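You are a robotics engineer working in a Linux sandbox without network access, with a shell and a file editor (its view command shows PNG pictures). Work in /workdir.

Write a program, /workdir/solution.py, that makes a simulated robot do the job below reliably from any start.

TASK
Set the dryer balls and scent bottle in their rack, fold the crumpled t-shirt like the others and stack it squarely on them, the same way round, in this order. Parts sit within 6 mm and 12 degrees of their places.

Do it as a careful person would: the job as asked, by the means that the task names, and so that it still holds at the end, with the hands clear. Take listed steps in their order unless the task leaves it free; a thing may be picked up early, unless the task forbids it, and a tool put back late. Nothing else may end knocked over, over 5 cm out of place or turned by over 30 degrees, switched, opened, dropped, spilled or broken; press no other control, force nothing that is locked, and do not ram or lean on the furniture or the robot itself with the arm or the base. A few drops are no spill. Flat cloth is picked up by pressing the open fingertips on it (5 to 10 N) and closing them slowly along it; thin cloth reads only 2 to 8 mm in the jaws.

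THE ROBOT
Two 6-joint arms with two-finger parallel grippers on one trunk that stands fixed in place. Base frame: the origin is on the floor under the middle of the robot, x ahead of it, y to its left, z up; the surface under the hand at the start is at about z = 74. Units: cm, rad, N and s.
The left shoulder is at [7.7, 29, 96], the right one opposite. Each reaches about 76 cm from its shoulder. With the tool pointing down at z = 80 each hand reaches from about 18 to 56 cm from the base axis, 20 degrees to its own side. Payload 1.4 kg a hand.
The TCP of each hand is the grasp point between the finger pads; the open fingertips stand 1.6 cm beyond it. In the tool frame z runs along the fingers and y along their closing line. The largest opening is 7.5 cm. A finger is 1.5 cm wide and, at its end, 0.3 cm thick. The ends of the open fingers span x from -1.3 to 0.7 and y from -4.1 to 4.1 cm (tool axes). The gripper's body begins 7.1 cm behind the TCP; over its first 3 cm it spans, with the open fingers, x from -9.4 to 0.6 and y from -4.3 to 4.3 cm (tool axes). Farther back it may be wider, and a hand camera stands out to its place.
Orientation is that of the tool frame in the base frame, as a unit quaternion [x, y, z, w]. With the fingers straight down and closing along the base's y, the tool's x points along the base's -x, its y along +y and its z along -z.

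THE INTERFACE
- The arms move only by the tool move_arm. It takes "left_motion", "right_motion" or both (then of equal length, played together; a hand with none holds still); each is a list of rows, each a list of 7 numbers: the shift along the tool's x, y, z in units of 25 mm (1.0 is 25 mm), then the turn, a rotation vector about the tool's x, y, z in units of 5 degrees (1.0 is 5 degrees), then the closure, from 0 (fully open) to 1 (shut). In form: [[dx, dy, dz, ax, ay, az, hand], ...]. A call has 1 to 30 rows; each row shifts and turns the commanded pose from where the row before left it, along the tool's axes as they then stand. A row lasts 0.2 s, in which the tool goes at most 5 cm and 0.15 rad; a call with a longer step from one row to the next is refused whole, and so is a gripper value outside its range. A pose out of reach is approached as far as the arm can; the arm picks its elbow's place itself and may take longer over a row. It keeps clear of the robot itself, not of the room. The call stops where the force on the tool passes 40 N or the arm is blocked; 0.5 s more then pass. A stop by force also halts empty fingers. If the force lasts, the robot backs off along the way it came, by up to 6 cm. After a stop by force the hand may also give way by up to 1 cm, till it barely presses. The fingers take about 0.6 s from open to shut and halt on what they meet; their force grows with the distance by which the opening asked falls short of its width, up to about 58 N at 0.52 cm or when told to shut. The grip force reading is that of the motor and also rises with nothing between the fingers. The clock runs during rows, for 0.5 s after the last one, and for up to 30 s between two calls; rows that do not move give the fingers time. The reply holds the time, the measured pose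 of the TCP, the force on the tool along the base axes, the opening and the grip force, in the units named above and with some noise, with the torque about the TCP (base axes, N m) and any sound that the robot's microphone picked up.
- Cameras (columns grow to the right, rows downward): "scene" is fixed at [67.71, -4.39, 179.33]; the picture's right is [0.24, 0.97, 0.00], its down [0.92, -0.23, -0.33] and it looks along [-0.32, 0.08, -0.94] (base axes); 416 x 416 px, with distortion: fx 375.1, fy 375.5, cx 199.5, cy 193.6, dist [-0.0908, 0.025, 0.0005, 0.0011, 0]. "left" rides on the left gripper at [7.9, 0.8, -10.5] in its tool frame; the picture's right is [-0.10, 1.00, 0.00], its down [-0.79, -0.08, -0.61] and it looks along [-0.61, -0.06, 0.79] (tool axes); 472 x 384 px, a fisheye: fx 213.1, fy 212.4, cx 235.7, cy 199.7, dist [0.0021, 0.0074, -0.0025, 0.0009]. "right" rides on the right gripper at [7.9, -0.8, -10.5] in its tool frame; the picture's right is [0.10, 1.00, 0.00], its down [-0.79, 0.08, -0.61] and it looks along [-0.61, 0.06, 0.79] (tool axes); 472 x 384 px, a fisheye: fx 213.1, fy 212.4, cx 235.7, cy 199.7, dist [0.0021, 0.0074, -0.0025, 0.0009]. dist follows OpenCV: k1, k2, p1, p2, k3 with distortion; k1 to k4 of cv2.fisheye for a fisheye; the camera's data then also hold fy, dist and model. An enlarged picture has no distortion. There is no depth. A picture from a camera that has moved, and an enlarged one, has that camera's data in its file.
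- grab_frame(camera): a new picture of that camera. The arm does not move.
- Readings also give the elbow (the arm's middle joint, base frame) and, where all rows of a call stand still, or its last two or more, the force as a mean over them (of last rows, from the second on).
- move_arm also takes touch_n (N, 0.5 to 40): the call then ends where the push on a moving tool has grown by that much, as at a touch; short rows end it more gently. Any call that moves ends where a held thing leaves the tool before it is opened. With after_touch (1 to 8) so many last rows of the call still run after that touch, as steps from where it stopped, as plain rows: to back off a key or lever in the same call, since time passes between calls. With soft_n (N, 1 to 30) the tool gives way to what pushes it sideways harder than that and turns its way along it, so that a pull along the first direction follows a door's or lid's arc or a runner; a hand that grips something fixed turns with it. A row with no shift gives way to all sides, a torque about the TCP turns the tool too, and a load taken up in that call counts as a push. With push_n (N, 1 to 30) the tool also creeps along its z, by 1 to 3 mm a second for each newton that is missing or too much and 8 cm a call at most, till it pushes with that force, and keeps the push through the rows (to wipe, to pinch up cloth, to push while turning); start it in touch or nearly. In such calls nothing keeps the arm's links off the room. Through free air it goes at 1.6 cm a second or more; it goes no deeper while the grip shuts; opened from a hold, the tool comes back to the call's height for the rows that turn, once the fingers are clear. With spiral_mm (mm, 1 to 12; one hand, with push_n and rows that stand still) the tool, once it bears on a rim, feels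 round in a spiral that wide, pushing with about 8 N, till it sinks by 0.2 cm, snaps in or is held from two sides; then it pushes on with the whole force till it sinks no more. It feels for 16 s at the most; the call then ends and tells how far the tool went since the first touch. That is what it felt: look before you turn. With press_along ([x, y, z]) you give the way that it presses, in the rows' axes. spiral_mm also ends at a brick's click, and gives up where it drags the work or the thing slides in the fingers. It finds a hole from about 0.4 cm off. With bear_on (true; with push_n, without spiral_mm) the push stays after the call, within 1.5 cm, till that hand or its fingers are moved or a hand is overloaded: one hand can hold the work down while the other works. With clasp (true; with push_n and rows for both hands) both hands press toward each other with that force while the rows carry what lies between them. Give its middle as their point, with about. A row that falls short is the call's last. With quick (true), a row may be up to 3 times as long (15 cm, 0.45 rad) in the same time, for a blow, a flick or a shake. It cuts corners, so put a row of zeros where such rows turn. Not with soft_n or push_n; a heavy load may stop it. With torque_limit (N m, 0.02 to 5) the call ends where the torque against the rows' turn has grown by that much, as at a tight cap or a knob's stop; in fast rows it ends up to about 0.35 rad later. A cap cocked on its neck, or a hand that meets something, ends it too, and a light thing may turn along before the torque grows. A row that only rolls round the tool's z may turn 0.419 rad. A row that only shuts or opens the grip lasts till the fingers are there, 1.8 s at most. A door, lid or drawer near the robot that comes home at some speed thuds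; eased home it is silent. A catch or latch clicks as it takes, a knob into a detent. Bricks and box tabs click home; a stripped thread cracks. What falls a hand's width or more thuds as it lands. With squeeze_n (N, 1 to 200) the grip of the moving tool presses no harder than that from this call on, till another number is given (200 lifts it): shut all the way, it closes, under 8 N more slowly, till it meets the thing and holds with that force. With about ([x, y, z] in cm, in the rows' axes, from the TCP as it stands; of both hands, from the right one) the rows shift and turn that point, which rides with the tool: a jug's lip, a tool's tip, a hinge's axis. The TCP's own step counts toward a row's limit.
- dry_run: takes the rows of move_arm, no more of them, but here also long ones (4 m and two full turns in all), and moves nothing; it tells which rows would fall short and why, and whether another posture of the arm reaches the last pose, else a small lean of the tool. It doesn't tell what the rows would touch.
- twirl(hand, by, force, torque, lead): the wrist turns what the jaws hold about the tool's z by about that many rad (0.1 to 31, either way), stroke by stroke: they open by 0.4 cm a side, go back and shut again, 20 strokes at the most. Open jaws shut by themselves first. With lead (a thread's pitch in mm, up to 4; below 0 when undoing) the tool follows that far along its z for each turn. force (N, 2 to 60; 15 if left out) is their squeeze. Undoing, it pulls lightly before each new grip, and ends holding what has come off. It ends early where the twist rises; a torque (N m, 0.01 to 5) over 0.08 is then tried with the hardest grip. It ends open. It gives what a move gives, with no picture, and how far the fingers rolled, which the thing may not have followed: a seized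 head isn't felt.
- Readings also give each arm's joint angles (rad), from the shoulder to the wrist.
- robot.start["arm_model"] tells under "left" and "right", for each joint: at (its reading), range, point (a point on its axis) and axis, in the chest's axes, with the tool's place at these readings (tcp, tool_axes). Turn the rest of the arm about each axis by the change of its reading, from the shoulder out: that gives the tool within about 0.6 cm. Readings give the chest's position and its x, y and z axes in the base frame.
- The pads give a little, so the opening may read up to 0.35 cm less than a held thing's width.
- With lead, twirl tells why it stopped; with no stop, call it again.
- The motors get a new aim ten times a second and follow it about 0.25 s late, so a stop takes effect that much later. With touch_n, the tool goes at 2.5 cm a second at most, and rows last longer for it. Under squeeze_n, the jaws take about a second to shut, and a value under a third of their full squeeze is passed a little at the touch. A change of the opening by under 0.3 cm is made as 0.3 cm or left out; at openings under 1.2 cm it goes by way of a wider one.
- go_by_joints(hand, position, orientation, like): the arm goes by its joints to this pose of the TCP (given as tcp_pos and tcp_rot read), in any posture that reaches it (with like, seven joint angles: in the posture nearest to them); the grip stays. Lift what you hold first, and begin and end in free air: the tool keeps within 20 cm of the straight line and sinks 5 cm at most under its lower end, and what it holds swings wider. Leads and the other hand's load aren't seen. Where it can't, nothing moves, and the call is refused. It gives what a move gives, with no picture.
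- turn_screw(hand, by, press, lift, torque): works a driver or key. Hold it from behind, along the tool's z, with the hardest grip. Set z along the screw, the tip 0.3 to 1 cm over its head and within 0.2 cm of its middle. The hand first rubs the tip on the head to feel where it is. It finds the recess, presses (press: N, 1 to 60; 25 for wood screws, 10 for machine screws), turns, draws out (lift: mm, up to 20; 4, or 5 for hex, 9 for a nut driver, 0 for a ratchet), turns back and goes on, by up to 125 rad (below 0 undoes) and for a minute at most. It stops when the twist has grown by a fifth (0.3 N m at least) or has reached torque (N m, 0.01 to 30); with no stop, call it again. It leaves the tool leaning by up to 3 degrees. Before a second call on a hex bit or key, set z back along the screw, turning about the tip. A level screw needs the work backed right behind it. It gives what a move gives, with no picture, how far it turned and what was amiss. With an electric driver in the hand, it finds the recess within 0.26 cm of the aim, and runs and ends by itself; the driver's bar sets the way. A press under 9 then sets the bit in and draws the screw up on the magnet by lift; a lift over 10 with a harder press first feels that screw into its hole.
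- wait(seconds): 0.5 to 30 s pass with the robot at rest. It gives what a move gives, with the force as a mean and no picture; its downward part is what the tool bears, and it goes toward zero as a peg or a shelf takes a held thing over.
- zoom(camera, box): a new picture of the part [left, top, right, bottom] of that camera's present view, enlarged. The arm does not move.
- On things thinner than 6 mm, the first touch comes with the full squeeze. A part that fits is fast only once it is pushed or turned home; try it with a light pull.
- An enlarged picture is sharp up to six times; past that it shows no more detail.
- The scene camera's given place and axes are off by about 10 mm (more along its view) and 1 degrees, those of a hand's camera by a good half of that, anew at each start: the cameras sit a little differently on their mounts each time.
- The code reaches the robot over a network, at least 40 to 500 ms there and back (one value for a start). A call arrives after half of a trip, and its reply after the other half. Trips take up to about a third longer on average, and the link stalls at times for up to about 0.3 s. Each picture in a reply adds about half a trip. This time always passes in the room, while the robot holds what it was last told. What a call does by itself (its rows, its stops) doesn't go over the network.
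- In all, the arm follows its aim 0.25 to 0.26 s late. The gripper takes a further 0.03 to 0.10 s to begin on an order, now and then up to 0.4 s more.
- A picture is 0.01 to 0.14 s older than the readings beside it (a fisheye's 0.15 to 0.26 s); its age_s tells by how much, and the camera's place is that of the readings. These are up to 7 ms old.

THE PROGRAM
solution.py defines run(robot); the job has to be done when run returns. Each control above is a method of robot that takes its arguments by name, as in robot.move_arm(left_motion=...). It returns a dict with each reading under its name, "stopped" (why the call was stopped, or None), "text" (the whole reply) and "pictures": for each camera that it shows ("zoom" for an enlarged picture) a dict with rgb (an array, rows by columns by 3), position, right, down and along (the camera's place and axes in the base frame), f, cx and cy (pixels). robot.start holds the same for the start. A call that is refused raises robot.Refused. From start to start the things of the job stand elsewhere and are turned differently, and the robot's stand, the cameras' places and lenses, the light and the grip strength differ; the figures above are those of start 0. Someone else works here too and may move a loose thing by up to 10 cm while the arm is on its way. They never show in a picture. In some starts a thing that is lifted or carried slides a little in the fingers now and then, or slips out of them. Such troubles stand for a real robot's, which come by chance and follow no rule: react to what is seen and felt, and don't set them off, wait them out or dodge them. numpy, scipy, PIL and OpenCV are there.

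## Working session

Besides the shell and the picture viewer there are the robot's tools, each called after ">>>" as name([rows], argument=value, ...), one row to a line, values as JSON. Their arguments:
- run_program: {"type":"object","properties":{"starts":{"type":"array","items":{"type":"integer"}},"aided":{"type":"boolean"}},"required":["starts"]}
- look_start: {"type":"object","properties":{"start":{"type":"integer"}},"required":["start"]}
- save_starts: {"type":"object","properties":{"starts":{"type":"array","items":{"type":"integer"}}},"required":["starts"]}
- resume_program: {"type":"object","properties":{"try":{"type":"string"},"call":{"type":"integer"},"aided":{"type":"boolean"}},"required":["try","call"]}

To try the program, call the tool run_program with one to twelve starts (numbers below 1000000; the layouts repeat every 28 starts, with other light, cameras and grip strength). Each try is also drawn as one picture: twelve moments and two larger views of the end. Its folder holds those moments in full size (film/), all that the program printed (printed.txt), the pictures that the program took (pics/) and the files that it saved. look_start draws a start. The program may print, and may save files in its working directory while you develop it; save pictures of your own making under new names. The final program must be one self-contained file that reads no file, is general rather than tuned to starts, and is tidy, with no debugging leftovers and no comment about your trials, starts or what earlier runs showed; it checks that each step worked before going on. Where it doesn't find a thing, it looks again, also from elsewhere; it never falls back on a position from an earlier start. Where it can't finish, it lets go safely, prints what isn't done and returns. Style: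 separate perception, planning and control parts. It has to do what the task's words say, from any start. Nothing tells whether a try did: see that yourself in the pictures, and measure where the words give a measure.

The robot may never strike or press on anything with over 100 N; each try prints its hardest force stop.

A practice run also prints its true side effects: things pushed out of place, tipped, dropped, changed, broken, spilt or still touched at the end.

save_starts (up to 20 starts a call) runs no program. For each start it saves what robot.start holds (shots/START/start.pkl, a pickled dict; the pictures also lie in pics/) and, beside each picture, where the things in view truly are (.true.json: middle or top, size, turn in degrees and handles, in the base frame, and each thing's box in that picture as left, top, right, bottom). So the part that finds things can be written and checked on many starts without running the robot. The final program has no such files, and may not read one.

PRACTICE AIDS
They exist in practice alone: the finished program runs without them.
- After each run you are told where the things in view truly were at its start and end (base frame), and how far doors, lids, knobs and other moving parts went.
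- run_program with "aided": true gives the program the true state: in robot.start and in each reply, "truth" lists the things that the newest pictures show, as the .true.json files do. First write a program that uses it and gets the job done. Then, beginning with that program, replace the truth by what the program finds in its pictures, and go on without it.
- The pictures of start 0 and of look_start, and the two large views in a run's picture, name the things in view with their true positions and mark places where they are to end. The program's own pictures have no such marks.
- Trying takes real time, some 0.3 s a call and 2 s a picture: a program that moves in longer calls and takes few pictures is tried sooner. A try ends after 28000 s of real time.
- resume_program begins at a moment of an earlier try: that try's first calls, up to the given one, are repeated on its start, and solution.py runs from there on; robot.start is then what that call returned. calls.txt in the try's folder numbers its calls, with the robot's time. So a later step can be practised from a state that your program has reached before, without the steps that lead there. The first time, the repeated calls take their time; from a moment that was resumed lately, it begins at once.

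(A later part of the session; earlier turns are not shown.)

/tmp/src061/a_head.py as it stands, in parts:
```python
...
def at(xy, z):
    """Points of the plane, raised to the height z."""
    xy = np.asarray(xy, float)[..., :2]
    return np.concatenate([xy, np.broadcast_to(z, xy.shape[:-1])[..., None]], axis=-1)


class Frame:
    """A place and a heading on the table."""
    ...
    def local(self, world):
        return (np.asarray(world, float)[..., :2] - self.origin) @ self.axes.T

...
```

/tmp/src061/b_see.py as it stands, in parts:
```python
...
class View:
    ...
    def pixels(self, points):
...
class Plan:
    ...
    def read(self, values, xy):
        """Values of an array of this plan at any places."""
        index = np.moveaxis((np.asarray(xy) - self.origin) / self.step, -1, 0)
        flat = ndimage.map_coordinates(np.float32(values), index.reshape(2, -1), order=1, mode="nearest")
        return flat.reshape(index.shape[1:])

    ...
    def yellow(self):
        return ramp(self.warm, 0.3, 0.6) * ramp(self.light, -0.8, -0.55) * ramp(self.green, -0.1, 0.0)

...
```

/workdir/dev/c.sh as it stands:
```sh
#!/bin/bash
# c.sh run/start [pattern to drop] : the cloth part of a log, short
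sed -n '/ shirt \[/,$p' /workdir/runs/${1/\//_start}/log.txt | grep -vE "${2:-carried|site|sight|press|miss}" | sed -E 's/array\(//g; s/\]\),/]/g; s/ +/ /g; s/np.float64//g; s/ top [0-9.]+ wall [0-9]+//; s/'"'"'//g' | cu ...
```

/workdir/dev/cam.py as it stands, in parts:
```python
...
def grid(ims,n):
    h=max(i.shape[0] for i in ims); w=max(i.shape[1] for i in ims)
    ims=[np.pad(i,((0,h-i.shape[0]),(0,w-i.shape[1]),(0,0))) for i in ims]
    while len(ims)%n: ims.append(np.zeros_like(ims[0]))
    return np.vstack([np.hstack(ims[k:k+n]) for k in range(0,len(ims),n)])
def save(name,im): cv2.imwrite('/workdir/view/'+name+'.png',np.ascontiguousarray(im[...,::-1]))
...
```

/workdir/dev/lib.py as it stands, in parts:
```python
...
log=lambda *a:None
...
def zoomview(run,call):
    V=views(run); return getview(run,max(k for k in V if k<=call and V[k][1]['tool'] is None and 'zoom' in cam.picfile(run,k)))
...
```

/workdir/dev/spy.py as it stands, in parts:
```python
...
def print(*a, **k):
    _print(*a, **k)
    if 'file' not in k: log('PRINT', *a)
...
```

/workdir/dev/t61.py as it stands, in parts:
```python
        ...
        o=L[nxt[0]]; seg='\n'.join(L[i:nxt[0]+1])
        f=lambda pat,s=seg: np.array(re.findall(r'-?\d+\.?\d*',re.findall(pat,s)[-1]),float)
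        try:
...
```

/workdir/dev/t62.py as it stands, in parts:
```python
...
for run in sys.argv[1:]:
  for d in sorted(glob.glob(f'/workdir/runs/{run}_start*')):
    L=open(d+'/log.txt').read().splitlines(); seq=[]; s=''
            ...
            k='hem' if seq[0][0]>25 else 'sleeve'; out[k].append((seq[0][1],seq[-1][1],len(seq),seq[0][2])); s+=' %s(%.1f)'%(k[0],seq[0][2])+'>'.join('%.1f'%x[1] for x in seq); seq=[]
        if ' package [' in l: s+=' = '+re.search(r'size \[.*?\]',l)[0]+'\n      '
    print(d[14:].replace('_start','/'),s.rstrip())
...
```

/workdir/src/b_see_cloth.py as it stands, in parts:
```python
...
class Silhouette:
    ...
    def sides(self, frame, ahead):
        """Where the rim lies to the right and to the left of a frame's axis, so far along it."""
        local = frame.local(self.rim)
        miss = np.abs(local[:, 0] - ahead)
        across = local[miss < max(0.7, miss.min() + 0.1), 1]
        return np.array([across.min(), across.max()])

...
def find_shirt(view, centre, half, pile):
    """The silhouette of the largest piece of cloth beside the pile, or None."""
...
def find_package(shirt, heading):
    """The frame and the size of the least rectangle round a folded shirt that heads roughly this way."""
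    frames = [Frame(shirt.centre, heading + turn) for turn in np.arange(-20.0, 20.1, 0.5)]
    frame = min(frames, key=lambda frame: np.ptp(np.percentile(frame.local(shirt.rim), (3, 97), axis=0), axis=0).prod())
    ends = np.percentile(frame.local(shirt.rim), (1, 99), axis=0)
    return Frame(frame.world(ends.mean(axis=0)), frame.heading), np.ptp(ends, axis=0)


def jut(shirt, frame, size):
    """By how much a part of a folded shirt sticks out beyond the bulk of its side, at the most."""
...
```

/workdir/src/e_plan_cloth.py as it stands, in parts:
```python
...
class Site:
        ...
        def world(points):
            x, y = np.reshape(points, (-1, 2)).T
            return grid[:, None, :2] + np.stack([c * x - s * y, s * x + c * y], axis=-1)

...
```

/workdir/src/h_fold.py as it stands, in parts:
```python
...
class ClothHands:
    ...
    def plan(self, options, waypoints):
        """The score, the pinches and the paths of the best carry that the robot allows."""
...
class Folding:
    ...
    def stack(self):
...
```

View /workdir/view/a.png

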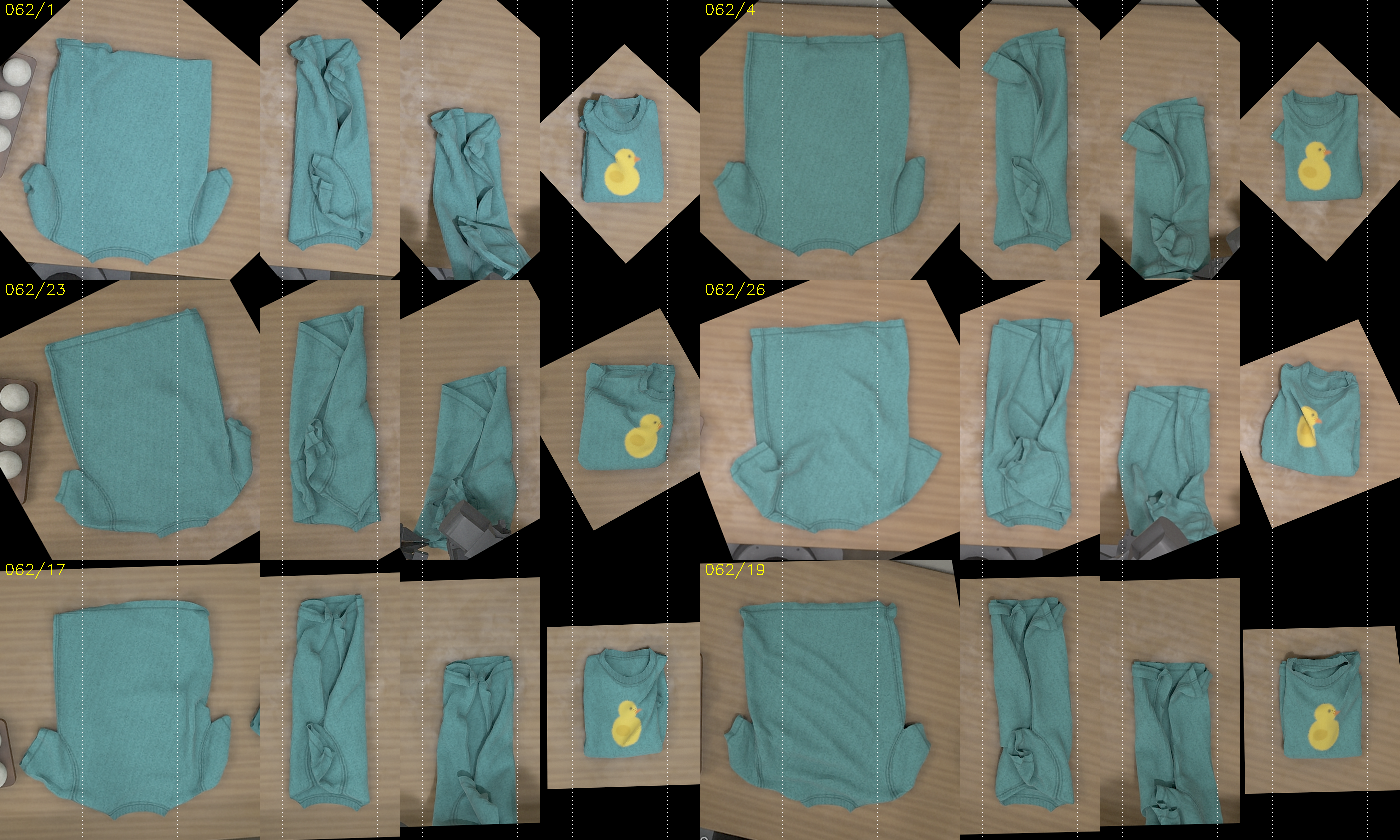

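```bash
cd /workdir && cat dev/lib.py | head -60; cat src/c_eyes.py; sed -n '/^class Workplace/,/^class Racking/p' src/g_job.py
```

```text
import glob,numpy as np
np.set_printoptions(precision=2,suppress=True,linewidth=220)
for _f in sorted(glob.glob('/workdir/src/*.py')): exec(compile(open(_f).read(),_f,'exec'))
import cam,pickle,json,time
def show(plan,*marks,vals=None,s=1):
    L=np.stack([plan.light+plan.warm/3-plan.green/3,plan.light+plan.warm/3+plan.green*2/3,plan.light-plan.warm*2/3-plan.green/3],-1)+np.array([4.95,4.77,4.5])
    im=np.clip(np.exp(L),0,255).astype(np.uint8) if vals is None else np.repeat(np.uint8(np.clip(vals,0,1)*255)[...,None],3,-1)
    im[~plan.seen]//=3; im=cv2.resize(im,None,fx=s,fy=s)
    for k,m in enumerate(marks):
        for q in np.reshape(m,(-1,2)):
            i,j=((q-plan.origin)/plan.step+.5)*s; cv2.circle(im,(int(j),int(i)),2,[(255,0,0),(0,0,255),(255,255,0),(255,0,255)][k%4],-1)
    return im[::-1,::-1].copy()
def handview(i,e,h):
    s=cam.load(i); tool=Pose(np.array(s[h+'_tcp_pos']),Rotation.from_quat(s[h+'_tcp_rot']).as_matrix())
    v=View(s['pictures'][h]); ME=mount_error(v,tool); W=wood_tone(v)
    tool=Pose(*e['pose'][h]); v=View(e['pic'],W); v.position=v.position+tool.rot@ME; v.tool=tool; v.opening=e['opening'][h]
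    return v
def draw(v,rgb,*sets,s=2,box=None):
    im=cv2.resize((255*(rgb/255.)**.75).astype(np.uint8),None,fx=s,fy=s,interpolation=cv2.INTER_CUBIC)
    for k,P in enumerate(sets):
        for u in v.pixels(P).reshape(-1,2):
            if np.abs(u).max()<2000: cv2.circle(im,tuple(np.int32((u+.5)*s)),1,[(0,255,0),(255,0,0),(0,0,255)][k],-1)
    return im
log=lambda *a:None
def views(run):
    out={}; f=open('/workdir/runs/'+run.replace('/','_start')+'/views.pkl','rb')
    while True:
        try: r=pickle.load(f); out[r[0]]=r
        except EOFError: return out
def getview(run,call):
    V=views(run); n,d,wood,truth=V[max(k for k in V if k<=call)]; p=cam.loadpic(cam.picfile(run,n)); v=View(p,wood); vars(v).update(d); v.rgb=p['rgb']; v.truth=truth
    if v.tool is not None: v.tool=Pose(*v.tool)
    return v

def zoomview(run,call):
    V=views(run); return getview(run,max(k for k in V if k<=call and V[k][1]['tool'] is None and 'zoom' in cam.picfile(run,k)))
def looks(run): return [l for l in open('/workdir/runs/'+run.replace('/','_start')+'/log.txt') if re.search(r'^\d+ +[\d.]+ shirt \[',l)]
class Eyes:
    """Takes the pictures and corrects them for the cameras' errors."""

    def __init__(self, robot, arms):
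        self.robot, self.arms = robot, arms
        self.offset = np.zeros(3)
        self.scene_camera = View(robot.start["pictures"]["scene"])
        self.wood = {name: wood_tone(View(robot.start["pictures"][name])) for name in ("scene", *SIDE)}
        self.mount_errors = {hand: [mount_error(View(robot.start["pictures"][hand]), arms.pose(hand))] for hand in SIDE}

    def _arm_screens(self, hands):
        return [ball for hand in hands for ball in zip(*arm_balls(hand, self.arms.pose(hand)))]

    def _scene_view(self, picture):
        view = View(picture, self.wood["scene"])
        view.position += self.offset
        view.screens = self._arm_screens(SIDE)
        keep(view, self.wood['scene'])  #D
        return view

    def scene(self):
        return self._scene_view(self.robot.grab_frame(camera="scene")["pictures"]["scene"])

    def zoom(self, centre, half):
        """The scene camera's enlarged view of a round patch of the table."""
        rim = at(np.array([unit(a) for a in range(0, 360, 30)]) * half + centre[:2], TABLE_Z + 2) - self.offset
        pixels, most = self.scene_camera.pixels(rim), min(self.scene_camera.lit.shape) - 1
        side = int(min(np.ptp(pixels, axis=0).max(), most))
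        left, top = np.clip((pixels.min(axis=0) + pixels.max(axis=0) - side) / 2, 0, most - side).astype(int).tolist()
        return self._scene_view(self.robot.zoom(camera="scene", box=[left, top, left + side, top + side])["pictures"]["zoom"])

    def hand(self, hand):
        time.sleep(PICTURE_LAG)
        view = View(self.robot.grab_frame(camera=hand)["pictures"][hand], self.wood[hand])
        tool, opening = self.arms.pose(hand), self.arms.opening(hand)
        if opening > 7.4 and len(self.mount_errors[hand]) < 5:
            self.mount_errors[hand].append(mount_error(view, tool))
        view.position += tool.rot @ np.median(self.mount_errors[hand], axis=0)
        view.tool, view.opening, view.screens = tool, opening, self._arm_screens([OTHER[hand]])
        keep(view, self.wood[hand])  #D
        return view


class Workplace:
    """The robot, and what is known about the things on its table."""

    def __init__(self, robot):
        self.arms = Arms(robot)
        self.eyes = Eyes(robot, self.arms)
        self.table = self.rack = self.bottle = self.pile = None
        self.balls, self.filled, self.bottle_seated = [], np.zeros(len(SEATS), bool), False
        self.bottle_axis, self.bottle_handled = UP, False
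        self.cloth, self.false_bottles, self.false_balls = np.zeros((0, 2)), [], []

    def window(self):
        """Middle and half size of the table's top."""
        near, far, right, left = self.table
        return np.array([near + far, right + left]) / 2, np.array([far - near, left - right]) / 2 + 2

    def views(self):
        """Views of the table: first from the scene camera, then from the hands, from one place after the other."""
        self.arms.park()
        yield self.eyes.scene()
        middle = min(self.window()[0][0], 50.0)
        for y in (25.0, 0.0, -25.0, -50.0):
            yield self.eyes.zoom(np.array([middle, y]), 32.0)
        for hand, sides in (("right", (-50.0, -15.0, -70.0)), ("left", (10.0, 40.0))):
            for y in sides:
                self.arms.travel({hand: lookout(hand, (middle, max(y, self.table.left - 108.0), TABLE_Z), 25.0)})
                yield self.eyes.hand(hand)
            self.arms.park()

    def find_table_and_rack(self):
        """Finds both, and tunes the scene camera to the left arm by a close look at the rack."""
        self.arms.park()
        self.table = find_table(self.eyes.scene())
        for view in self.views():
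            rack, match = find_rack(view, *self.window(), range(0, 360, 3), 0.3)
            view = self.eyes.zoom(rack.origin, 20.0)
            rack, match = find_rack(view, rack.origin, 8.0, range(0, 360, 2))
            log('rack', rack.origin, rack.heading, match)  #D
            if match < 0.28:
                continue
            middle, turn, _ = fit_edges(view, rack_edges(view, rack, filled_seats(view, rack)), at(rack.origin, RACK_Z),
                                        (0.8, 0.8, 2.0, 0.01, 0.01, 0.03), 0.3)
            rack = Frame(rack.origin, rack.heading + angle_of(turn[:, 0]))
            self.arms.park(["right"])
            self.arms.travel({"left": lookout("left", at(rack.origin, RACK_Z))})
            view = self.eyes.hand("left")
            close, _ = find_rack(view, rack.origin, 6.0, rack.heading + np.arange(-8, 9, 2))
            guesses = [Frame(origin, rack.heading) for origin in (close.origin, rack.origin)]
            seen, turn, match = max((fit_rack(view, guess, filled_seats(view, guess), (0.0, 0.0)) for guess in guesses), key=last)
            way = (seen - view.tool.pos) @ turn
            log('rack close', view.tool.pos + way, '%.2f' % match, 'scene', middle, tr('rack', view.tool.pos + way))  #D
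            if match > 0.5:
                self.rack = Frame(view.tool.pos + way, rack.heading)
                self.eyes.offset += at(self.rack.origin, RACK_Z) - middle
                self.arms.park()
                self.table = find_table(self.eyes.scene())
                return
        raise Trouble("the rack was not found")

    def look_at_rack(self):
        """Finds the rack anew, with the arms out of the way. Gives the view."""
        self.arms.park()
        view = self.eyes.zoom(self.rack.origin, 27.0)
        self.rack, _ = find_rack(view, self.rack.origin, 13.0, self.rack.heading + np.arange(-60, 61, 1.5))
        self.filled = filled_seats(view, self.rack)
        return view

    def look_at_socket(self):
        """How much it looks like the bottle standing at its socket and like it lying near, and its cap's offset or None."""
        scene = self.look_at_rack()
        socket = at(self.rack.world(SOCKET), RACK_Z - SOCKET_DEPTH)
        close = self.eyes.zoom(socket, 11.0)
        standing, lying = (max(map(first, sightings), default=0.0) for sightings in
                           (upright_bottles(close, socket, 2.5, floor=socket[2]), fallen_bottles(close, socket, 9.0, RACK_Z)))
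        log('   cap offset', cap_offset(scene, self.rack, self.filled), '%.2f %.2f' % (standing, lying), tb())  #D
        return standing, lying, cap_offset(scene, self.rack, self.filled)

    def look_for_balls(self):
        self.balls = []
        for view in self.views():
            if not self.balls:
                plan = Plan(view, *self.window(), TABLE_Z + 2, 0.5)
                self.cloth = plan.xy[::3, ::3][cloth_mask(plan)[::3, ::3]] if not view.fisheye else self.cloth
            known = [*at(np.reshape(self.balls, (-1, 2)), BALL_Z), *at(self.rack.world(SEATS[self.filled]), SEATED_BALL_Z)]
            self.balls += [ball for ball in find_balls(view, self.table, *self.window())
                           if all(view.miss(at(ball, BALL_Z), other) > (4.5 if view.fisheye else 3.3) for other in known)
                           and sum(length(ball - other) < 2.0 for other in self.false_balls) < 3]
            if len(self.balls) + self.filled.sum() >= len(SEATS):
                return

    def look_for_bottle(self):
        def free(xy):
            clear = on_table(self.table, xy, -1.0) & (xy[..., 1] < self.table.left - 2) & (self.rack.distance(xy, RACK_SIZE) > 0.5)
            for ball in self.balls:
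                clear &= length(xy - ball) > 3.0
            return clear

        self.bottle = None
        for view in self.views():
            found = []
            for foot, _ in find_bottle(view, *self.window(), free):
                found += upright_bottles(view if view.fisheye else self.eyes.zoom(foot, 8.0), foot, 3.0, free)
            for foot, axis, _ in find_fallen_bottle(view, *self.window()) * self.bottle_handled:
                middle = foot + BOTTLE_HEIGHT / 2 * axis
                if on_table(self.table, middle[:2], -1.0):
                    floor = RACK_Z if self.rack.distance(middle, RACK_SIZE) < 0 else TABLE_Z
                    found += fallen_bottles(view if view.fisheye else self.eyes.zoom(middle, 9.0), middle, 7.0, floor)
            found = [(score - 0.2 * sum(length(foot - other) < 2.0 for other in self.false_bottles), foot, up) for score, foot, up in found]
            log('bottle candidates', [(round(m, 2), p[:2].round().tolist(), u[2]) for m, p, u in sorted(found, key=first)[::-1][:3]])  #D
            if found and max(found, key=first)[0] > 0.72:
                _, self.bottle, self.bottle_axis = max(found, key=first)
                return

    def look_at_pile(self, distance=20.0):
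        """Finds the pile from above, in the readings of the right arm. Gives whether it is there."""
        self.arms.park(["left"])
        self.arms.travel({"right": lookout("right", at(self.pile.origin, PILE_Z), distance)})
        view = self.eyes.hand("right")
        pile, likeness = find_duck(view, self.pile.origin, 14.0, PILE_Z)
        if likeness < 0.6:
            return False
        for _ in range(2):
            middle, turn, match = fit_pile(view, pile, (0.0, 0.0), (1.5, 1.5, 1.0, 0.07, 0.07, 0.1))
            pile = Frame(middle, pile.heading + angle_of(turn[:, 0]))
        self.pile = Frame(view.tool.pos + (middle - view.tool.pos) @ turn, pile.heading)
        log('pile', self.pile.origin, '%.1f match %.2f %.2f' % (self.pile.heading, likeness, match), tp(self.pile))  #D
        return match > 0.7

    def overlook_pile(self):
        """The right hand's view of the pile from high above."""
        self.arms.travel({"right": overlook("right", at(self.pile.origin, PILE_Z))})
        return self.eyes.hand("right")

    def find_pile(self):
        for view in self.views():
            middle, half = self.window()
            self.pile, likeness = find_duck(view, middle - (0.0, 15.0), half + (0.0, 15.0), PILE_Z)
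            if likeness > 0.7 and self.look_at_pile():
                return
        raise Trouble("the pile of folded shirts was not found")

    def look_at_shirt(self):
        """The shirt's silhouette, with the arms out of the way."""
        best = None
        for view in self.views():
            shirt = find_shirt(view, *self.window(), self.pile)
            if shirt and not view.fisheye:
                reach = length(shirt.rim - shirt.centre).max() + 3.0
                shirt = find_shirt(self.eyes.zoom(shirt.centre, reach), shirt.centre, reach + 3.0, self.pile)
            if shirt and shirt.whole:
                return shirt
            best = max(best, shirt, key=lambda found: found.area if found else 0.0)
        if best is None:
            raise Trouble("the shirt was not found")
        return best

    def obstacles(self, but=None):
        """All that stands on the table, but for the thing at one place."""
        top = np.moveaxis(np.mgrid[-5.6:5.7:1.6, -11.2:11.3:1.6], 0, -1)
        things = [posts(self.balls, BALL_Z + BALL_RADIUS, BALL_RADIUS),
                  posts(self.rack.world(SEATS[self.filled]), SEATED_BALL_Z + BALL_RADIUS, BALL_RADIUS)]
        if self.bottle is not None:
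            height = self.bottle[2] + max(BOTTLE_HEIGHT * self.bottle_axis[2], BOTTLE_RADIUS) + 0.5
            line = self.bottle[:2] + np.outer((0.0, 3.0, 6.0), self.bottle_axis[:2])
            things += [posts(line, height, BOTTLE_RADIUS + 0.6)] * (but is not self.bottle)
        things = np.vstack(things)
        if but is not None:
            things = things[length(things[:, :2] - but[:2]) > 1.0]
        if self.pile is not None:
            things = np.vstack([things, posts(self.pile.world(spaced(FOLDED_OUTLINE, 1.6)[0] * 0.9), PILE_Z, 1.0)])
        return np.vstack([things, posts(self.rack.world(top), RACK_Z - 0.8, 1.0), self.heap()])

    def heap(self):
        """The crumpled shirt as obstacles."""
        return posts(self.cloth, TABLE_Z + 3.5, 0.6)


class Racking:
```

```bash
cd /workdir && cat > dev/t63.py <<'EOF'
import sys
from lib import *
far=Frame((0,500),0); ims=[]
for run in sys.argv[1:]:
  for d in sorted(glob.glob(f'/workdir/runs/{run}_start*')):
    r=d[14:].replace('_start','/'); L=open(d+'/log.txt').read().splitlines(); n=lambda q:int(L[q].split()[0])
    for i,l in enumerate(L):
        if ' package [' not in l: continue
        js=[j for j in range(i) if ' half [' in L[j]]
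        if not js: continue
        j=js[-1]; st=max(f for f in range(j) if ' strip [' in L[f])
        x,y,h=map(float,re.findall(r'-?\d+\.?\d*',L[j].split('half')[1])[:3]); F=Frame((x,y),h)
        pm=[m for m in (re.search(r' pile \[(.*?)\] (\S+)',q) for q in L[:i]) if m][-1]; pile=Frame(np.array(pm[1].split(),float),float(pm[2]))
        s=find_shirt(zoomview(r,n(st)),F.world((22,0)),28,pile); v=zoomview(r,n(i)); p=find_shirt(v,F.world((22,0)),28,pile)
        P,size=find_package(p,h); sides=np.array([s.sides(F,a) for a in np.arange(6,41,2.)]); rim=F.local(s.rim)
        sj=(np.median(sides[:,0])-rim[:,1].min(),rim[:,1].max()-np.median(sides[:,1]))
        duck=(p.plan.yellow()*p.mask>0.5).sum()*p.plan.step**2; dl=P.local(p.print_centre)
        print(r.ljust(7),'strip w %.1f bulk %.1f jut %.1f %.1f'%(np.ptp(rim[:,1]),np.ptp(np.median(sides,0)),*sj),'| pkg %.1f %.1f fill %.2f jut %.1f duck %.0f at %.1f %.1f'%(*size,p.area/size.prod(),jut(p,P,size),duck,*dl))
        g=(15-(np.arange(180)+.5)/6); W=P.world(np.stack(np.meshgrid(g,g,indexing='ij'),-1)); uv=v.pixels(at(W,75.5)).astype(np.float32)
        im=(255*(cv2.remap(v.rgb,uv[...,0],uv[...,1],cv2.INTER_CUBIC)/255.)**.7).astype(np.uint8); cv2.putText(im,r,(4,14),0,.45,(255,255,0)); ims.append(im)
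cam.save('a',cam.grid(ims,8))
EOF
python dev/t63.py 061 062
```

```text
061/10  strip w 17.8 bulk 17.0 jut 0.4 0.5 | pkg 23.0 18.9 fill 0.88 jut 1.2 duck 33 at -4.3 1.3
061/11  strip w 19.2 bulk 17.0 jut 0.9 1.3 | pkg 23.1 22.0 fill 0.81 jut 0.8 duck 34 at -4.5 2.1
061/12  strip w 18.6 bulk 16.1 jut 0.3 2.3 | pkg 22.8 19.5 fill 0.85 jut 0.6 duck 36 at -4.0 0.8
061/15  strip w 16.7 bulk 15.4 jut 1.0 0.3 | pkg 24.1 17.9 fill 0.89 jut 0.7 duck 12 at -3.4 2.2
061/16  strip w 17.2 bulk 15.8 jut 0.7 0.8 | pkg 22.8 18.0 fill 0.89 jut 0.6 duck 38 at -4.1 0.5
061/2   strip w 17.5 bulk 16.6 jut 0.5 0.4 | pkg 23.1 18.5 fill 0.90 jut 0.3 duck 31 at -3.9 0.2
061/21  strip w 16.4 bulk 15.4 jut 0.6 0.4 | pkg 23.2 18.8 fill 0.90 jut 0.5 duck 38 at -3.7 1.2
061/25  strip w 16.8 bulk 14.1 jut 0.4 2.3 | pkg 22.0 16.5 fill 0.89 jut 0.7 duck 40 at -4.5 2.6
061/5   strip w 18.3 bulk 16.8 jut 0.6 0.9 | pkg 23.0 19.7 fill 0.86 jut 0.7 duck 39 at -5.9 -0.2
061/8   strip w 16.5 bulk 14.9 jut 1.3 0.3 | pkg 21.9 17.5 fill 0.89 jut 0.5 duck 34 at -2.9 -0.4
062/1   strip w 17.0 bulk 14.7 jut 0.9 1.3 | pkg 21.9 16.5 fill 0.90 jut 0.6 duck 40 at -5.0 0.0
062/1   strip w 18.1 bulk 15.3 jut 1.3 1.5 | pkg 21.5 18.7 fill 0.88 jut 1.0 duck 35 at -5.1 0.4
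062/11  strip w 18.3 bulk 16.2 jut 0.9 1.2 | pkg 23.3 18.7 fill 0.91 jut 0.7 duck 37 at -3.6 0.2
062/11  strip w 19.8 bulk 15.8 jut 0.5 3.5 | pkg 23.2 18.1 fill 0.90 jut 0.7 duck 31 at -4.6 -1.0
062/12  strip w 16.2 bulk 14.9 jut 1.2 0.1 | pkg 22.8 17.8 fill 0.90 jut 0.5 duck 41 at -3.6 0.1
062/12  strip w 17.0 bulk 15.4 jut 0.2 1.4 | pkg 22.0 17.7 fill 0.90 jut 0.6 duck 41 at -4.2 1.4
062/14  strip w 17.7 bulk 15.0 jut 2.4 0.3 | pkg 21.8 18.4 fill 0.90 jut 0.5 duck 31 at -4.1 0.8
062/14  strip w 17.5 bulk 15.6 jut 1.1 0.8 | pkg 22.6 18.9 fill 0.88 jut 0.9 duck 36 at -3.0 0.3
062/17  strip w 16.0 bulk 14.7 jut 0.7 0.6 | pkg 22.0 17.2 fill 0.91 jut 0.3 duck 33 at -4.5 -0.1
062/19  strip w 17.1 bulk 14.9 jut 0.8 1.4 | pkg 21.2 16.8 fill 0.92 jut 0.7 duck 34 at -4.5 -0.2
062/23  strip w 16.4 bulk 14.9 jut 1.0 0.4 | pkg 22.3 18.4 fill 0.88 jut 0.8 duck 39 at -3.7 1.5
062/23  strip w 18.2 bulk 16.1 jut 1.6 0.4 | pkg 22.3 18.4 fill 0.91 jut 0.7 duck 36 at -3.8 -3.5
062/25  strip w 17.7 bulk 16.4 jut 0.4 0.9 | pkg 22.6 18.0 fill 0.91 jut 0.5 duck 28 at -4.2 1.9
062/25  strip w 18.7 bulk 17.9 jut 0.6 0.2 | pkg 22.6 19.8 fill 0.90 jut 0.6 duck 34 at -4.2 1.0
062/26  strip w 17.3 bulk 16.3 jut 0.4 0.6 | pkg 24.1 18.7 fill 0.89 jut 0.8 duck 40 at -3.4 1.4
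062/26  strip w 18.4 bulk 16.8 jut 0.9 0.7 | pkg 22.1 20.2 fill 0.84 jut 0.9 duck 20 at -1.9 1.4
062/27  strip w 16.8 bulk 16.2 jut 0.2 0.3 | pkg 23.0 18.2 fill 0.90 jut 0.9 duck 39 at -3.3 -0.2
062/27  strip w 16.8 bulk 16.2 jut 0.4 0.2 | pkg 22.3 18.9 fill 0.92 jut 0.6 duck 39 at -4.8 -0.5
062/4   strip w 17.6 bulk 14.3 jut 0.9 2.4 | pkg 22.2 17.6 fill 0.84 jut 2.0 duck 39 at -4.5 0.7
062/4   strip w 16.3 bulk 14.9 jut 0.2 1.2 | pkg 23.1 16.5 fill 0.89 jut 0.6 duck 37 at -4.0 0.6
062/6   strip w 18.1 bulk 17.3 jut 0.3 0.5 | pkg 23.0 18.3 fill 0.94 jut 0.3 duck 37 at -3.6 0.5
```

View /workdir/view/a.png

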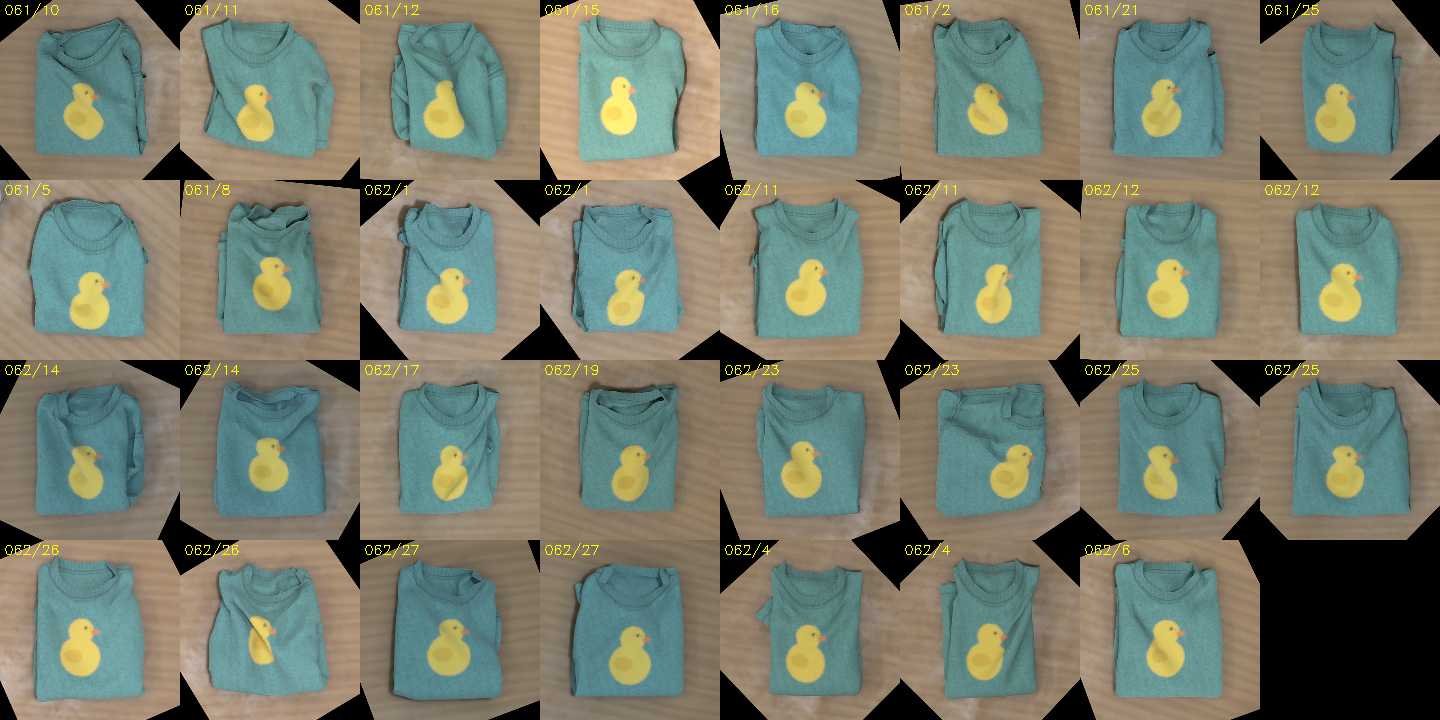

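```bash
cd /workdir && python dev/judge.py 062/11 062/12 062/14 062/25 062/27 061/21; ls runs/062_start11 runs/062_start11/film | head -40
```

```text
runs/062_start11:
calls.txt
film
film.png
log.txt
marks.txt
pics
printed.txt
solution.py
views.pkl

runs/062_start11/film:
00_0s.png
01_53s.png
02_103s.png
03_208s.png
04_364s.png
05_453s.png
06_550s.png
07_626s.png
08_788s.png
09_931s.png
10_980s.png
11_1094s.png
```

View /workdir/view/a.png

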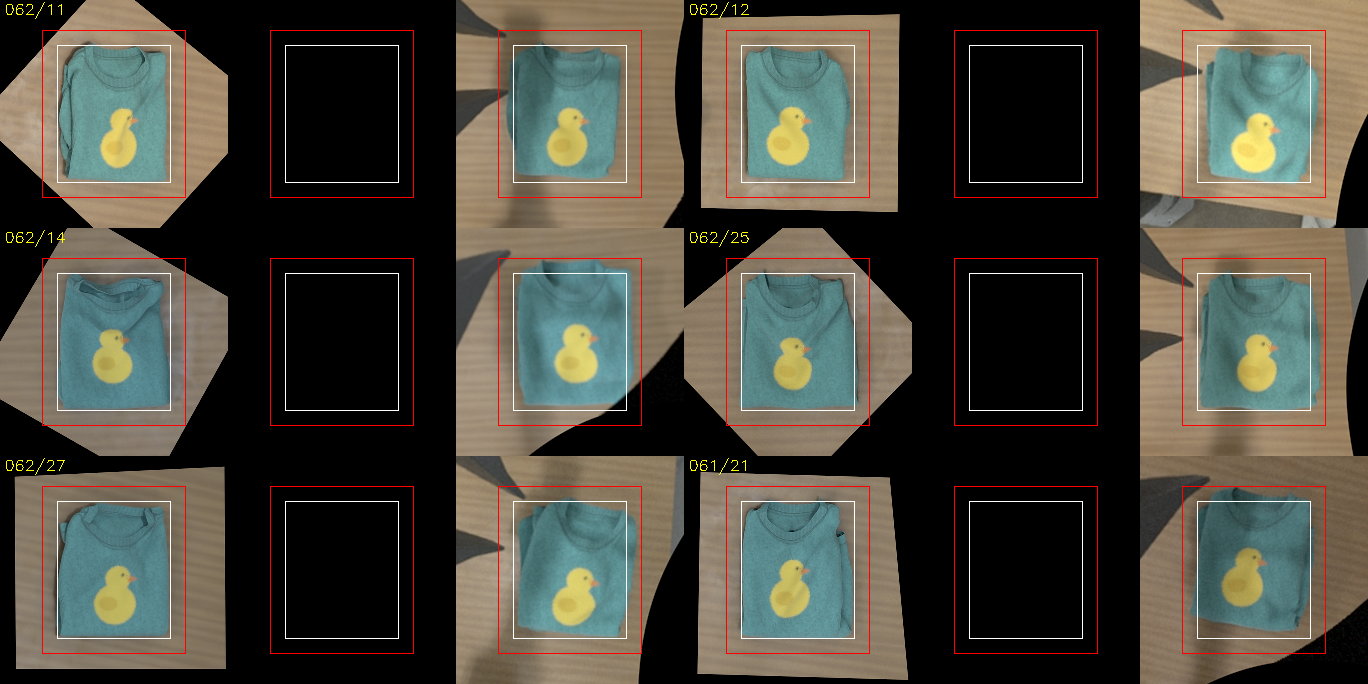

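```bash
cd /workdir && dev/c.sh 062/23 | awk '$2>1085 && $2<1290' | grep -E "shirt|flat|strip|half|width|suits" | cut -c1-230; echo; dev/c.sh 062/1 "site|sight|miss" | grep -B12 "fell short" | cut -c1-220 | head -34
```

```text
648 1098.1 shirt [57.5 -4.5] area 1161 collar [40.1 2.1] 339 0.29 body [37.5 -4.8] 1 0.90 False TRUE c [58.3 -3.8 74.7] open 0.76 neck [38.7 -5.6 74.2]
665 1135.4 shirt [48.5 -5.1] area 1380 collar [27. -1.3] 350 0.22 body [27. -8.8] 9 0.53 False TRUE c [47.3 -4.9 74.6] open 0.89 neck [27.9 -9.7 74.2]
665 1135.4 flat? hem [44.9 43.8 42.7 41.9 41.1] sides [2.2 0.1 1.3 1.2 0.5 2.3 0. 2.7] area 1380 [ 1.3 0.9 1. -0. 0.7]
665 1135.4 suits -2.2 0.3
669 1135.4 strip [26.9 -1.4] [-17.9 -22.5 -22.8 -20.9 -16.9 -15.8 -14.4] [14.1 15.3 12.8 14.7 16.3 17.5 12. ] TRUE c [47.3 -4.9 74.6] open 0.89 neck [27.9 -9.7 74.2]
689 1170.5 strip [27.9 0.4] [-18.1 -22.7 -23.7 -22.1 -17.1 -15.4 -13.7] [13.3 13.4 7.9 7.7 7.3 6.8 6.7] TRUE c [48. -5.6 74.8] open 0.75 neck [28.3 -8.7 74.6]
705 1195.4 strip [28.6 -0. ] [-17.4 -22.1 -24. -23.1 -14.1 -10.7 -7.7] [13.6 12.5 8.2 8.2 8.1 7.8 7.6] TRUE c [49.1 -5.3 74.8] open 0.71 neck [29.6 -9.5 74.3]
719 1218.0 strip [28.5 0.1] [-17.2 -22.3 -24.2 -23.3 -14.4 -10.9 -7.6] [7.3 7.4 8.1 8.5 8.3 7.9 7.7] TRUE c [48.9 -5.7 74.8] open 0.68 neck [29.7 -9.3 74.2]
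737 1244.3 strip [28.5 0.1] [-9.8 -9. -8.8 -7.7 -6.6 -6.2 -5.6] [7.7 8.2 8.7 8.7 8.4 7.8 7.3] TRUE c [48.7 -1. 75. ] open 0.44 neck [29.6 -9. 74.2]
737 1244.3 width -10.0 8.3
738 1244.3 half [28.5 0.2] -5.2 strip 43.1 [ 2.2 5.8 1.3 -7.2]

561 786.5 dry -1.4 left hand would fall short: row 12 (row 12: the arm would meet the other arm; short by 9.1 cm and 0.
562 786.5 dry -2.0 left hand would fall short: row 7, 8 (row 7: the arm would meet the other arm; short by 0.8 cm and 0
562 786.5 passage [-2.5, -2.4, -3.4, -2.5, -2.4, -3.4] enough -2.1
563 786.5 dry -2.1 right hand would fall short: row 8, 9, 11 (row 8: the arm would meet the other arm; short by 2.2 cm 
564 786.5 dry -3.7 left hand would fall short: row 4, 8 (row 4: the arm would meet the other arm; short by 2.3 cm and 0
565 786.5 dry -2.0 left hand would fall short: row 7, 8 (row 7: the arm would meet the other arm; short by 0.9 cm and 0
566 786.5 gap -2.0 margin 1.3
566 786.5 hold side short
566 786.5 pinch {left: ([ 51.9, -11.1] -68, 38, 0.2), right: ([ 62.7, -12.1] 15, 31, 0.6)}
567 803.7 !! STOP stopped in row 23 (left hand): the arm was blocked (arm near the other arm); the commanded pose is now the measured one {left: [52.4, -5.2, 88.2] right: [ 60.2, -15.1, 87.4
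568 804.8 !! STOP stopped in row 3 (left hand): the arm was blocked (arm near the other arm); the commanded pose is now the measured one {left: [52. , -6.6, 87. ] right: [ 60.6, -14.2, 86.9]
569 805.9 !! SHORT {left hand out of reach, approached as far as the arm can: row 2 (row 2: the arm would meet the other arm; short by 2.5 cm and 0.035 rad), right hand out of reach, approac
569 805.9 PRINT Spreading the shirt: the arm fell short of a pose.
--
574 813.5 shoulder lay 10.0
574 813.5 shoulder lay 8.5
574 813.5 shoulder lay 7.0
574 813.5 passage [-1.0, -1.0, -3.7, -1.0, -1.0, -3.7] enough -0.8
575 813.5 dry -1.6 left hand would fall short: row 12, 13 (row 12: the arm would meet the other arm; short by 9.3 cm an
575 813.5 passage [-0.6, -0.6, -3.1, -0.6, -0.6, -3.1] enough -0.4
576 813.5 dry -1.7 left hand would fall short: row 12 (row 12: the arm would meet the other arm; short by 9.3 cm and 0.
577 813.5 gap -2.3 margin 1.7
577 813.5 hold side short
577 813.5 pinch {left: ([ 51.7, -10.8] -59, 31, 0.6), right: ([ 67.5, -11.4] 28, 41, 0.1)}
578 821.0 !! STOP stopped in row 22 (left hand): the arm was blocked (arm near the other arm); the commanded pose is now the measured one {left: [52.1, -4.6, 87.4] right: [ 64.6, -14.6, 87.3
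579 822.1 !! SHORT {right hand out of reach, approached as far as the arm can: row 2 (row 2: the arm would meet the other arm; short by 0.9 cm and 0.017 rad)} {left: [ 51. , -10.2, 85.1] rig
579 822.1 PRINT Spreading the shirt: the arm fell short of a pose.
```

```bash
cd /workdir && dev/c.sh 062/4 "site" | grep -B22 "in half: the left" | cut -c1-200 | tail -16; echo; dev/c.sh 062/25 "site" | grep -B14 "in half" | cut -c1-200| tail -12; echo; dev/c.sh 062/1 "site" | grep -B24 "holds no cloth" | cut -c1-200 | head -26; grep -h "STOP\|stopped\|force stop" runs/062_start*/log.txt | cut -c1-200 | head -20
```

```text
533 800.9 sight left [58.4 4.5] guess [-2.2 -0.8 -0. ] offset [-0.5 0.2 0.2] 1.00
534 800.9 sight right [58.5 -7.1] guess [ 0.1 0.1 -0. ] offset [-0.1 -0.3 0.2] 1.00
535 804.3 pinch {left: ([27.3, 4.4] 260, 38, 0.4), right: ([28.3, -7.4] 280, -24, 0.7)}
537 806.1 sight left [27.3 4.4] guess [ 0.2 0.8 -0. ] offset [ 0.6 1.5 -0.2] 0.96
538 806.1 sight right [28.3 -7.4] guess [ 0.4 0. -0. ] offset [ 0.4 -0.2 0.3] 1.00
543 812.1 press {left: r32 -0.0/2 -0.0/2s 0.4/8 0.8/14, right: r32 0.5/2 0.8/4s 1.2/8}
544 812.1 miss left [ 0. -0. 0.] 1.00 z 73.4
545 812.1 miss right [-0. 0.1 0. ] 1.00 z 74.1
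546 815.3 shut [0.0, 0.11]
553 822.3 press {left: r33 -0.0/2 -0.0/3s 0.2/6s 0.8/12}
554 822.3 miss left [-0. 0.1 -0. ] 1.00 z 73.4
555 824.9 shut [0.0]
562 831.4 press {left: r33 0.0/3 0.1/2s 0.5/10 0.9/15}
563 831.4 miss left [ 0. 0.2 -0. ] 1.00 z 73.5
564 834.0 shut [0.0]
564 834.0 PRINT Folding the shirt in half: the left hand holds no cloth.

735 1240.6 sight right [56.4 -8.1] guess [-0.2 -0.1 -0. ] offset [ 0.1 -0.3 0. ] 1.00
737 1243.4 sight left [56.4 5.4] guess [ 0.4 0.1 -0. ] offset [0.2 0.5 0.1] 1.00
738 1243.4 sight right [56.4 -8.1] guess [-0.2 -0.1 -0. ] offset [-0.1 -0.3 0.1] 1.00
739 1247.2 pinch {left: ([28.2, 5.4] 260, 31, 0.6), right: ([29.2, -8.2] 280, -24, 0.7)}
741 1249.1 sight left [28.2 5.4] guess [ 0.2 0.3 -0. ] offset [ 0.4 1. -0.3] 1.00
742 1249.1 sight right [29.2 -8.2] guess [ 0.4 -0.1 -0. ] offset [-0. -0.3 0.1] 1.00
746 1254.8 press {left: r32 0.5/3 0.8/7s 1.3/12, right: r31 0.3/2 0.4/4s 0.9/8}
747 1254.8 miss left [-0.2 0.5 -0. ] 1.00 z 73.7
748 1254.8 miss right [-0.2 -0. 0. ] 1.00 z 73.7
749 1258.5 shut [0.0, 0.39]
750 1260.1 !! STOP stopped in row 2 (left hand): the held thing left the tool; the commanded pose is now the measured one {left: [28.1, 7. , 79.3])}
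750 1260.1 PRINT Folding the shirt in half: the arm was stopped in row 2 (left hand): the held thing left the tool.

196 299.7 shirt [ 62.2 -19.8] area 343 collar [ 68.1 -12.3] 224 0.34 body [ 68.5 -12.1] 228 2.58 False TRUE c [ 61.8 -19.5 76.2] open 0.22 neck [ 66.6 -16.3 74.2]
197 299.7 gap 4.4 margin 1.3
197 299.7 hold heap short
197 299.7 pinch {left: ([58.1, -8.5] -13, 41, -0.9), right: ([ 52.3, -21.5] -85, -24, 0.6)}
199 309.3 sight left [58.1 -8.5] guess [0. 0. 0.] offset [-0.6 -0.3 0.2] 0.75
200 309.3 sight right [ 52.3 -21.5] guess [0. 0. 0.] offset [-1.2 0.8 0.8] 0.98
205 316.4 press {left: r64 1.8/5 2.9/9, right: r46 0.7/1 1.3/4}
206 316.4 miss left [-2.1 -0.2 -0. ] 0.91 z 74.5
207 316.4 miss right [ 0.2 0. -0. ] 1.00 z 74.5
214 325.1 press {left: r63 -0.0/2 1.1/2 1.0/1s 1.4/4s 1.8/5}
215 325.1 miss left [0.2 2. 0. ] 0.73 z 74.6
224 334.9 press {left: r62 0.5/0 1.1/1s 0.8/2s 1.2/3s 1.7/5}
225 334.9 miss left [-0.4 -1.3 -0. ] 0.94 z 74.6
226 338.0 shut [0.0, 0.33]
235 347.4 press {left: r63 1.1/3 1.0/2s 0.9/2s 1.6/4}
236 347.4 miss left [-0.1 0.2 -0. ] 0.93 z 74.7
237 349.9 shut [0.07]
244 357.4 press {left: r62 1.1/1 1.1/2s 1.5/4 1.8/4}
245 357.4 miss left [-0.1 0.1 -0. ] 0.73 z 74.8
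246 360.0 shut [0.0]
246 360.0 PRINT Spreading the shirt: the left hand holds no cloth.
567 803.7    !! STOP stopped in row 23 (left hand): the arm was blocked (arm near the other arm); the commanded pose is now the measured one {'left': array([52.4, -5.2, 88.2]), 'right': array([ 60.2, 
568 804.8    !! STOP stopped in row 3 (left hand): the arm was blocked (arm near the other arm); the commanded pose is now the measured one {'left': array([52. , -6.6, 87. ]), 'right': array([ 60.6, -
578 821.0    !! STOP stopped in row 22 (left hand): the arm was blocked (arm near the other arm); the commanded pose is now the measured one {'left': array([52.1, -4.6, 87.4]), 'right': array([ 64.6, 
583 957.8    !! STOP stopped in row 2 (left hand): the force on the tool passed its limit at 40 N (the readings are from after the stop); the commanded pose is now the measured one {'left': array([70.
583 957.8 PRINT Spreading the shirt: the arm was stopped in row 2 (left hand): the force on the tool passed its limit at 40 N (the readings are from after the stop).
827 1186.6    !! STOP stopped in row 2 (left hand): the force on the tool passed its limit at 40 N (the readings are from after the stop); the commanded pose is now the measured one {'left': array([73
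827 1186.6 PRINT Spreading the shirt: the arm was stopped in row 2 (left hand): the force on the tool passed its limit at 40 N (the readings are from after the stop).
920 1266.2    !! STOP stopped in row 1 (left hand): the force on the tool passed its limit at 40 N (the readings are from after the stop); the commanded pose is now the measured one {'left': array([ 3
1055 1494.7    !! STOP stopped in row 1 (right hand): the force on the tool passed its limit at 40 N (the readings are from after the stop); the commanded pose is now the measured one {'left': array([
435 698.1    !! STOP stopped in row 17 (right hand): the held thing left the tool; the commanded pose is now the measured one {'left': array([ 35.6,  -1. , 122.5]), 'right': array([ 38.7, -16.3, 124.8
435 698.1 PRINT Spreading the shirt: the arm was stopped in row 17 (right hand): the held thing left the tool.
750 1260.1    !! STOP stopped in row 2 (left hand): the held thing left the tool; the commanded pose is now the measured one {'left': array([28.1,  7. , 79.3])}
750 1260.1 PRINT Folding the shirt in half: the arm was stopped in row 2 (left hand): the held thing left the tool.
775 1295.2    !! STOP stopped in row 1 (left hand): the force on the tool passed its limit at 40 N (the readings are from after the stop); the commanded pose is now the measured one {'left': array([28
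606 885.4    !! STOP stopped in row 1 (left hand): the force on the tool passed its limit at 40 N (the readings are from after the stop); the commanded pose is now the measured one {'left': array([28.
685 1009.2    !! STOP stopped in row 14 (right hand): the force on the tool passed its limit at 40 N (the readings are from after the stop); the commanded pose is now the measured one {'left': array([
685 1009.2 PRINT Spreading the shirt: the arm was stopped in row 14 (right hand): the force on the tool passed its limit at 40 N (the readings are from after the stop).
```

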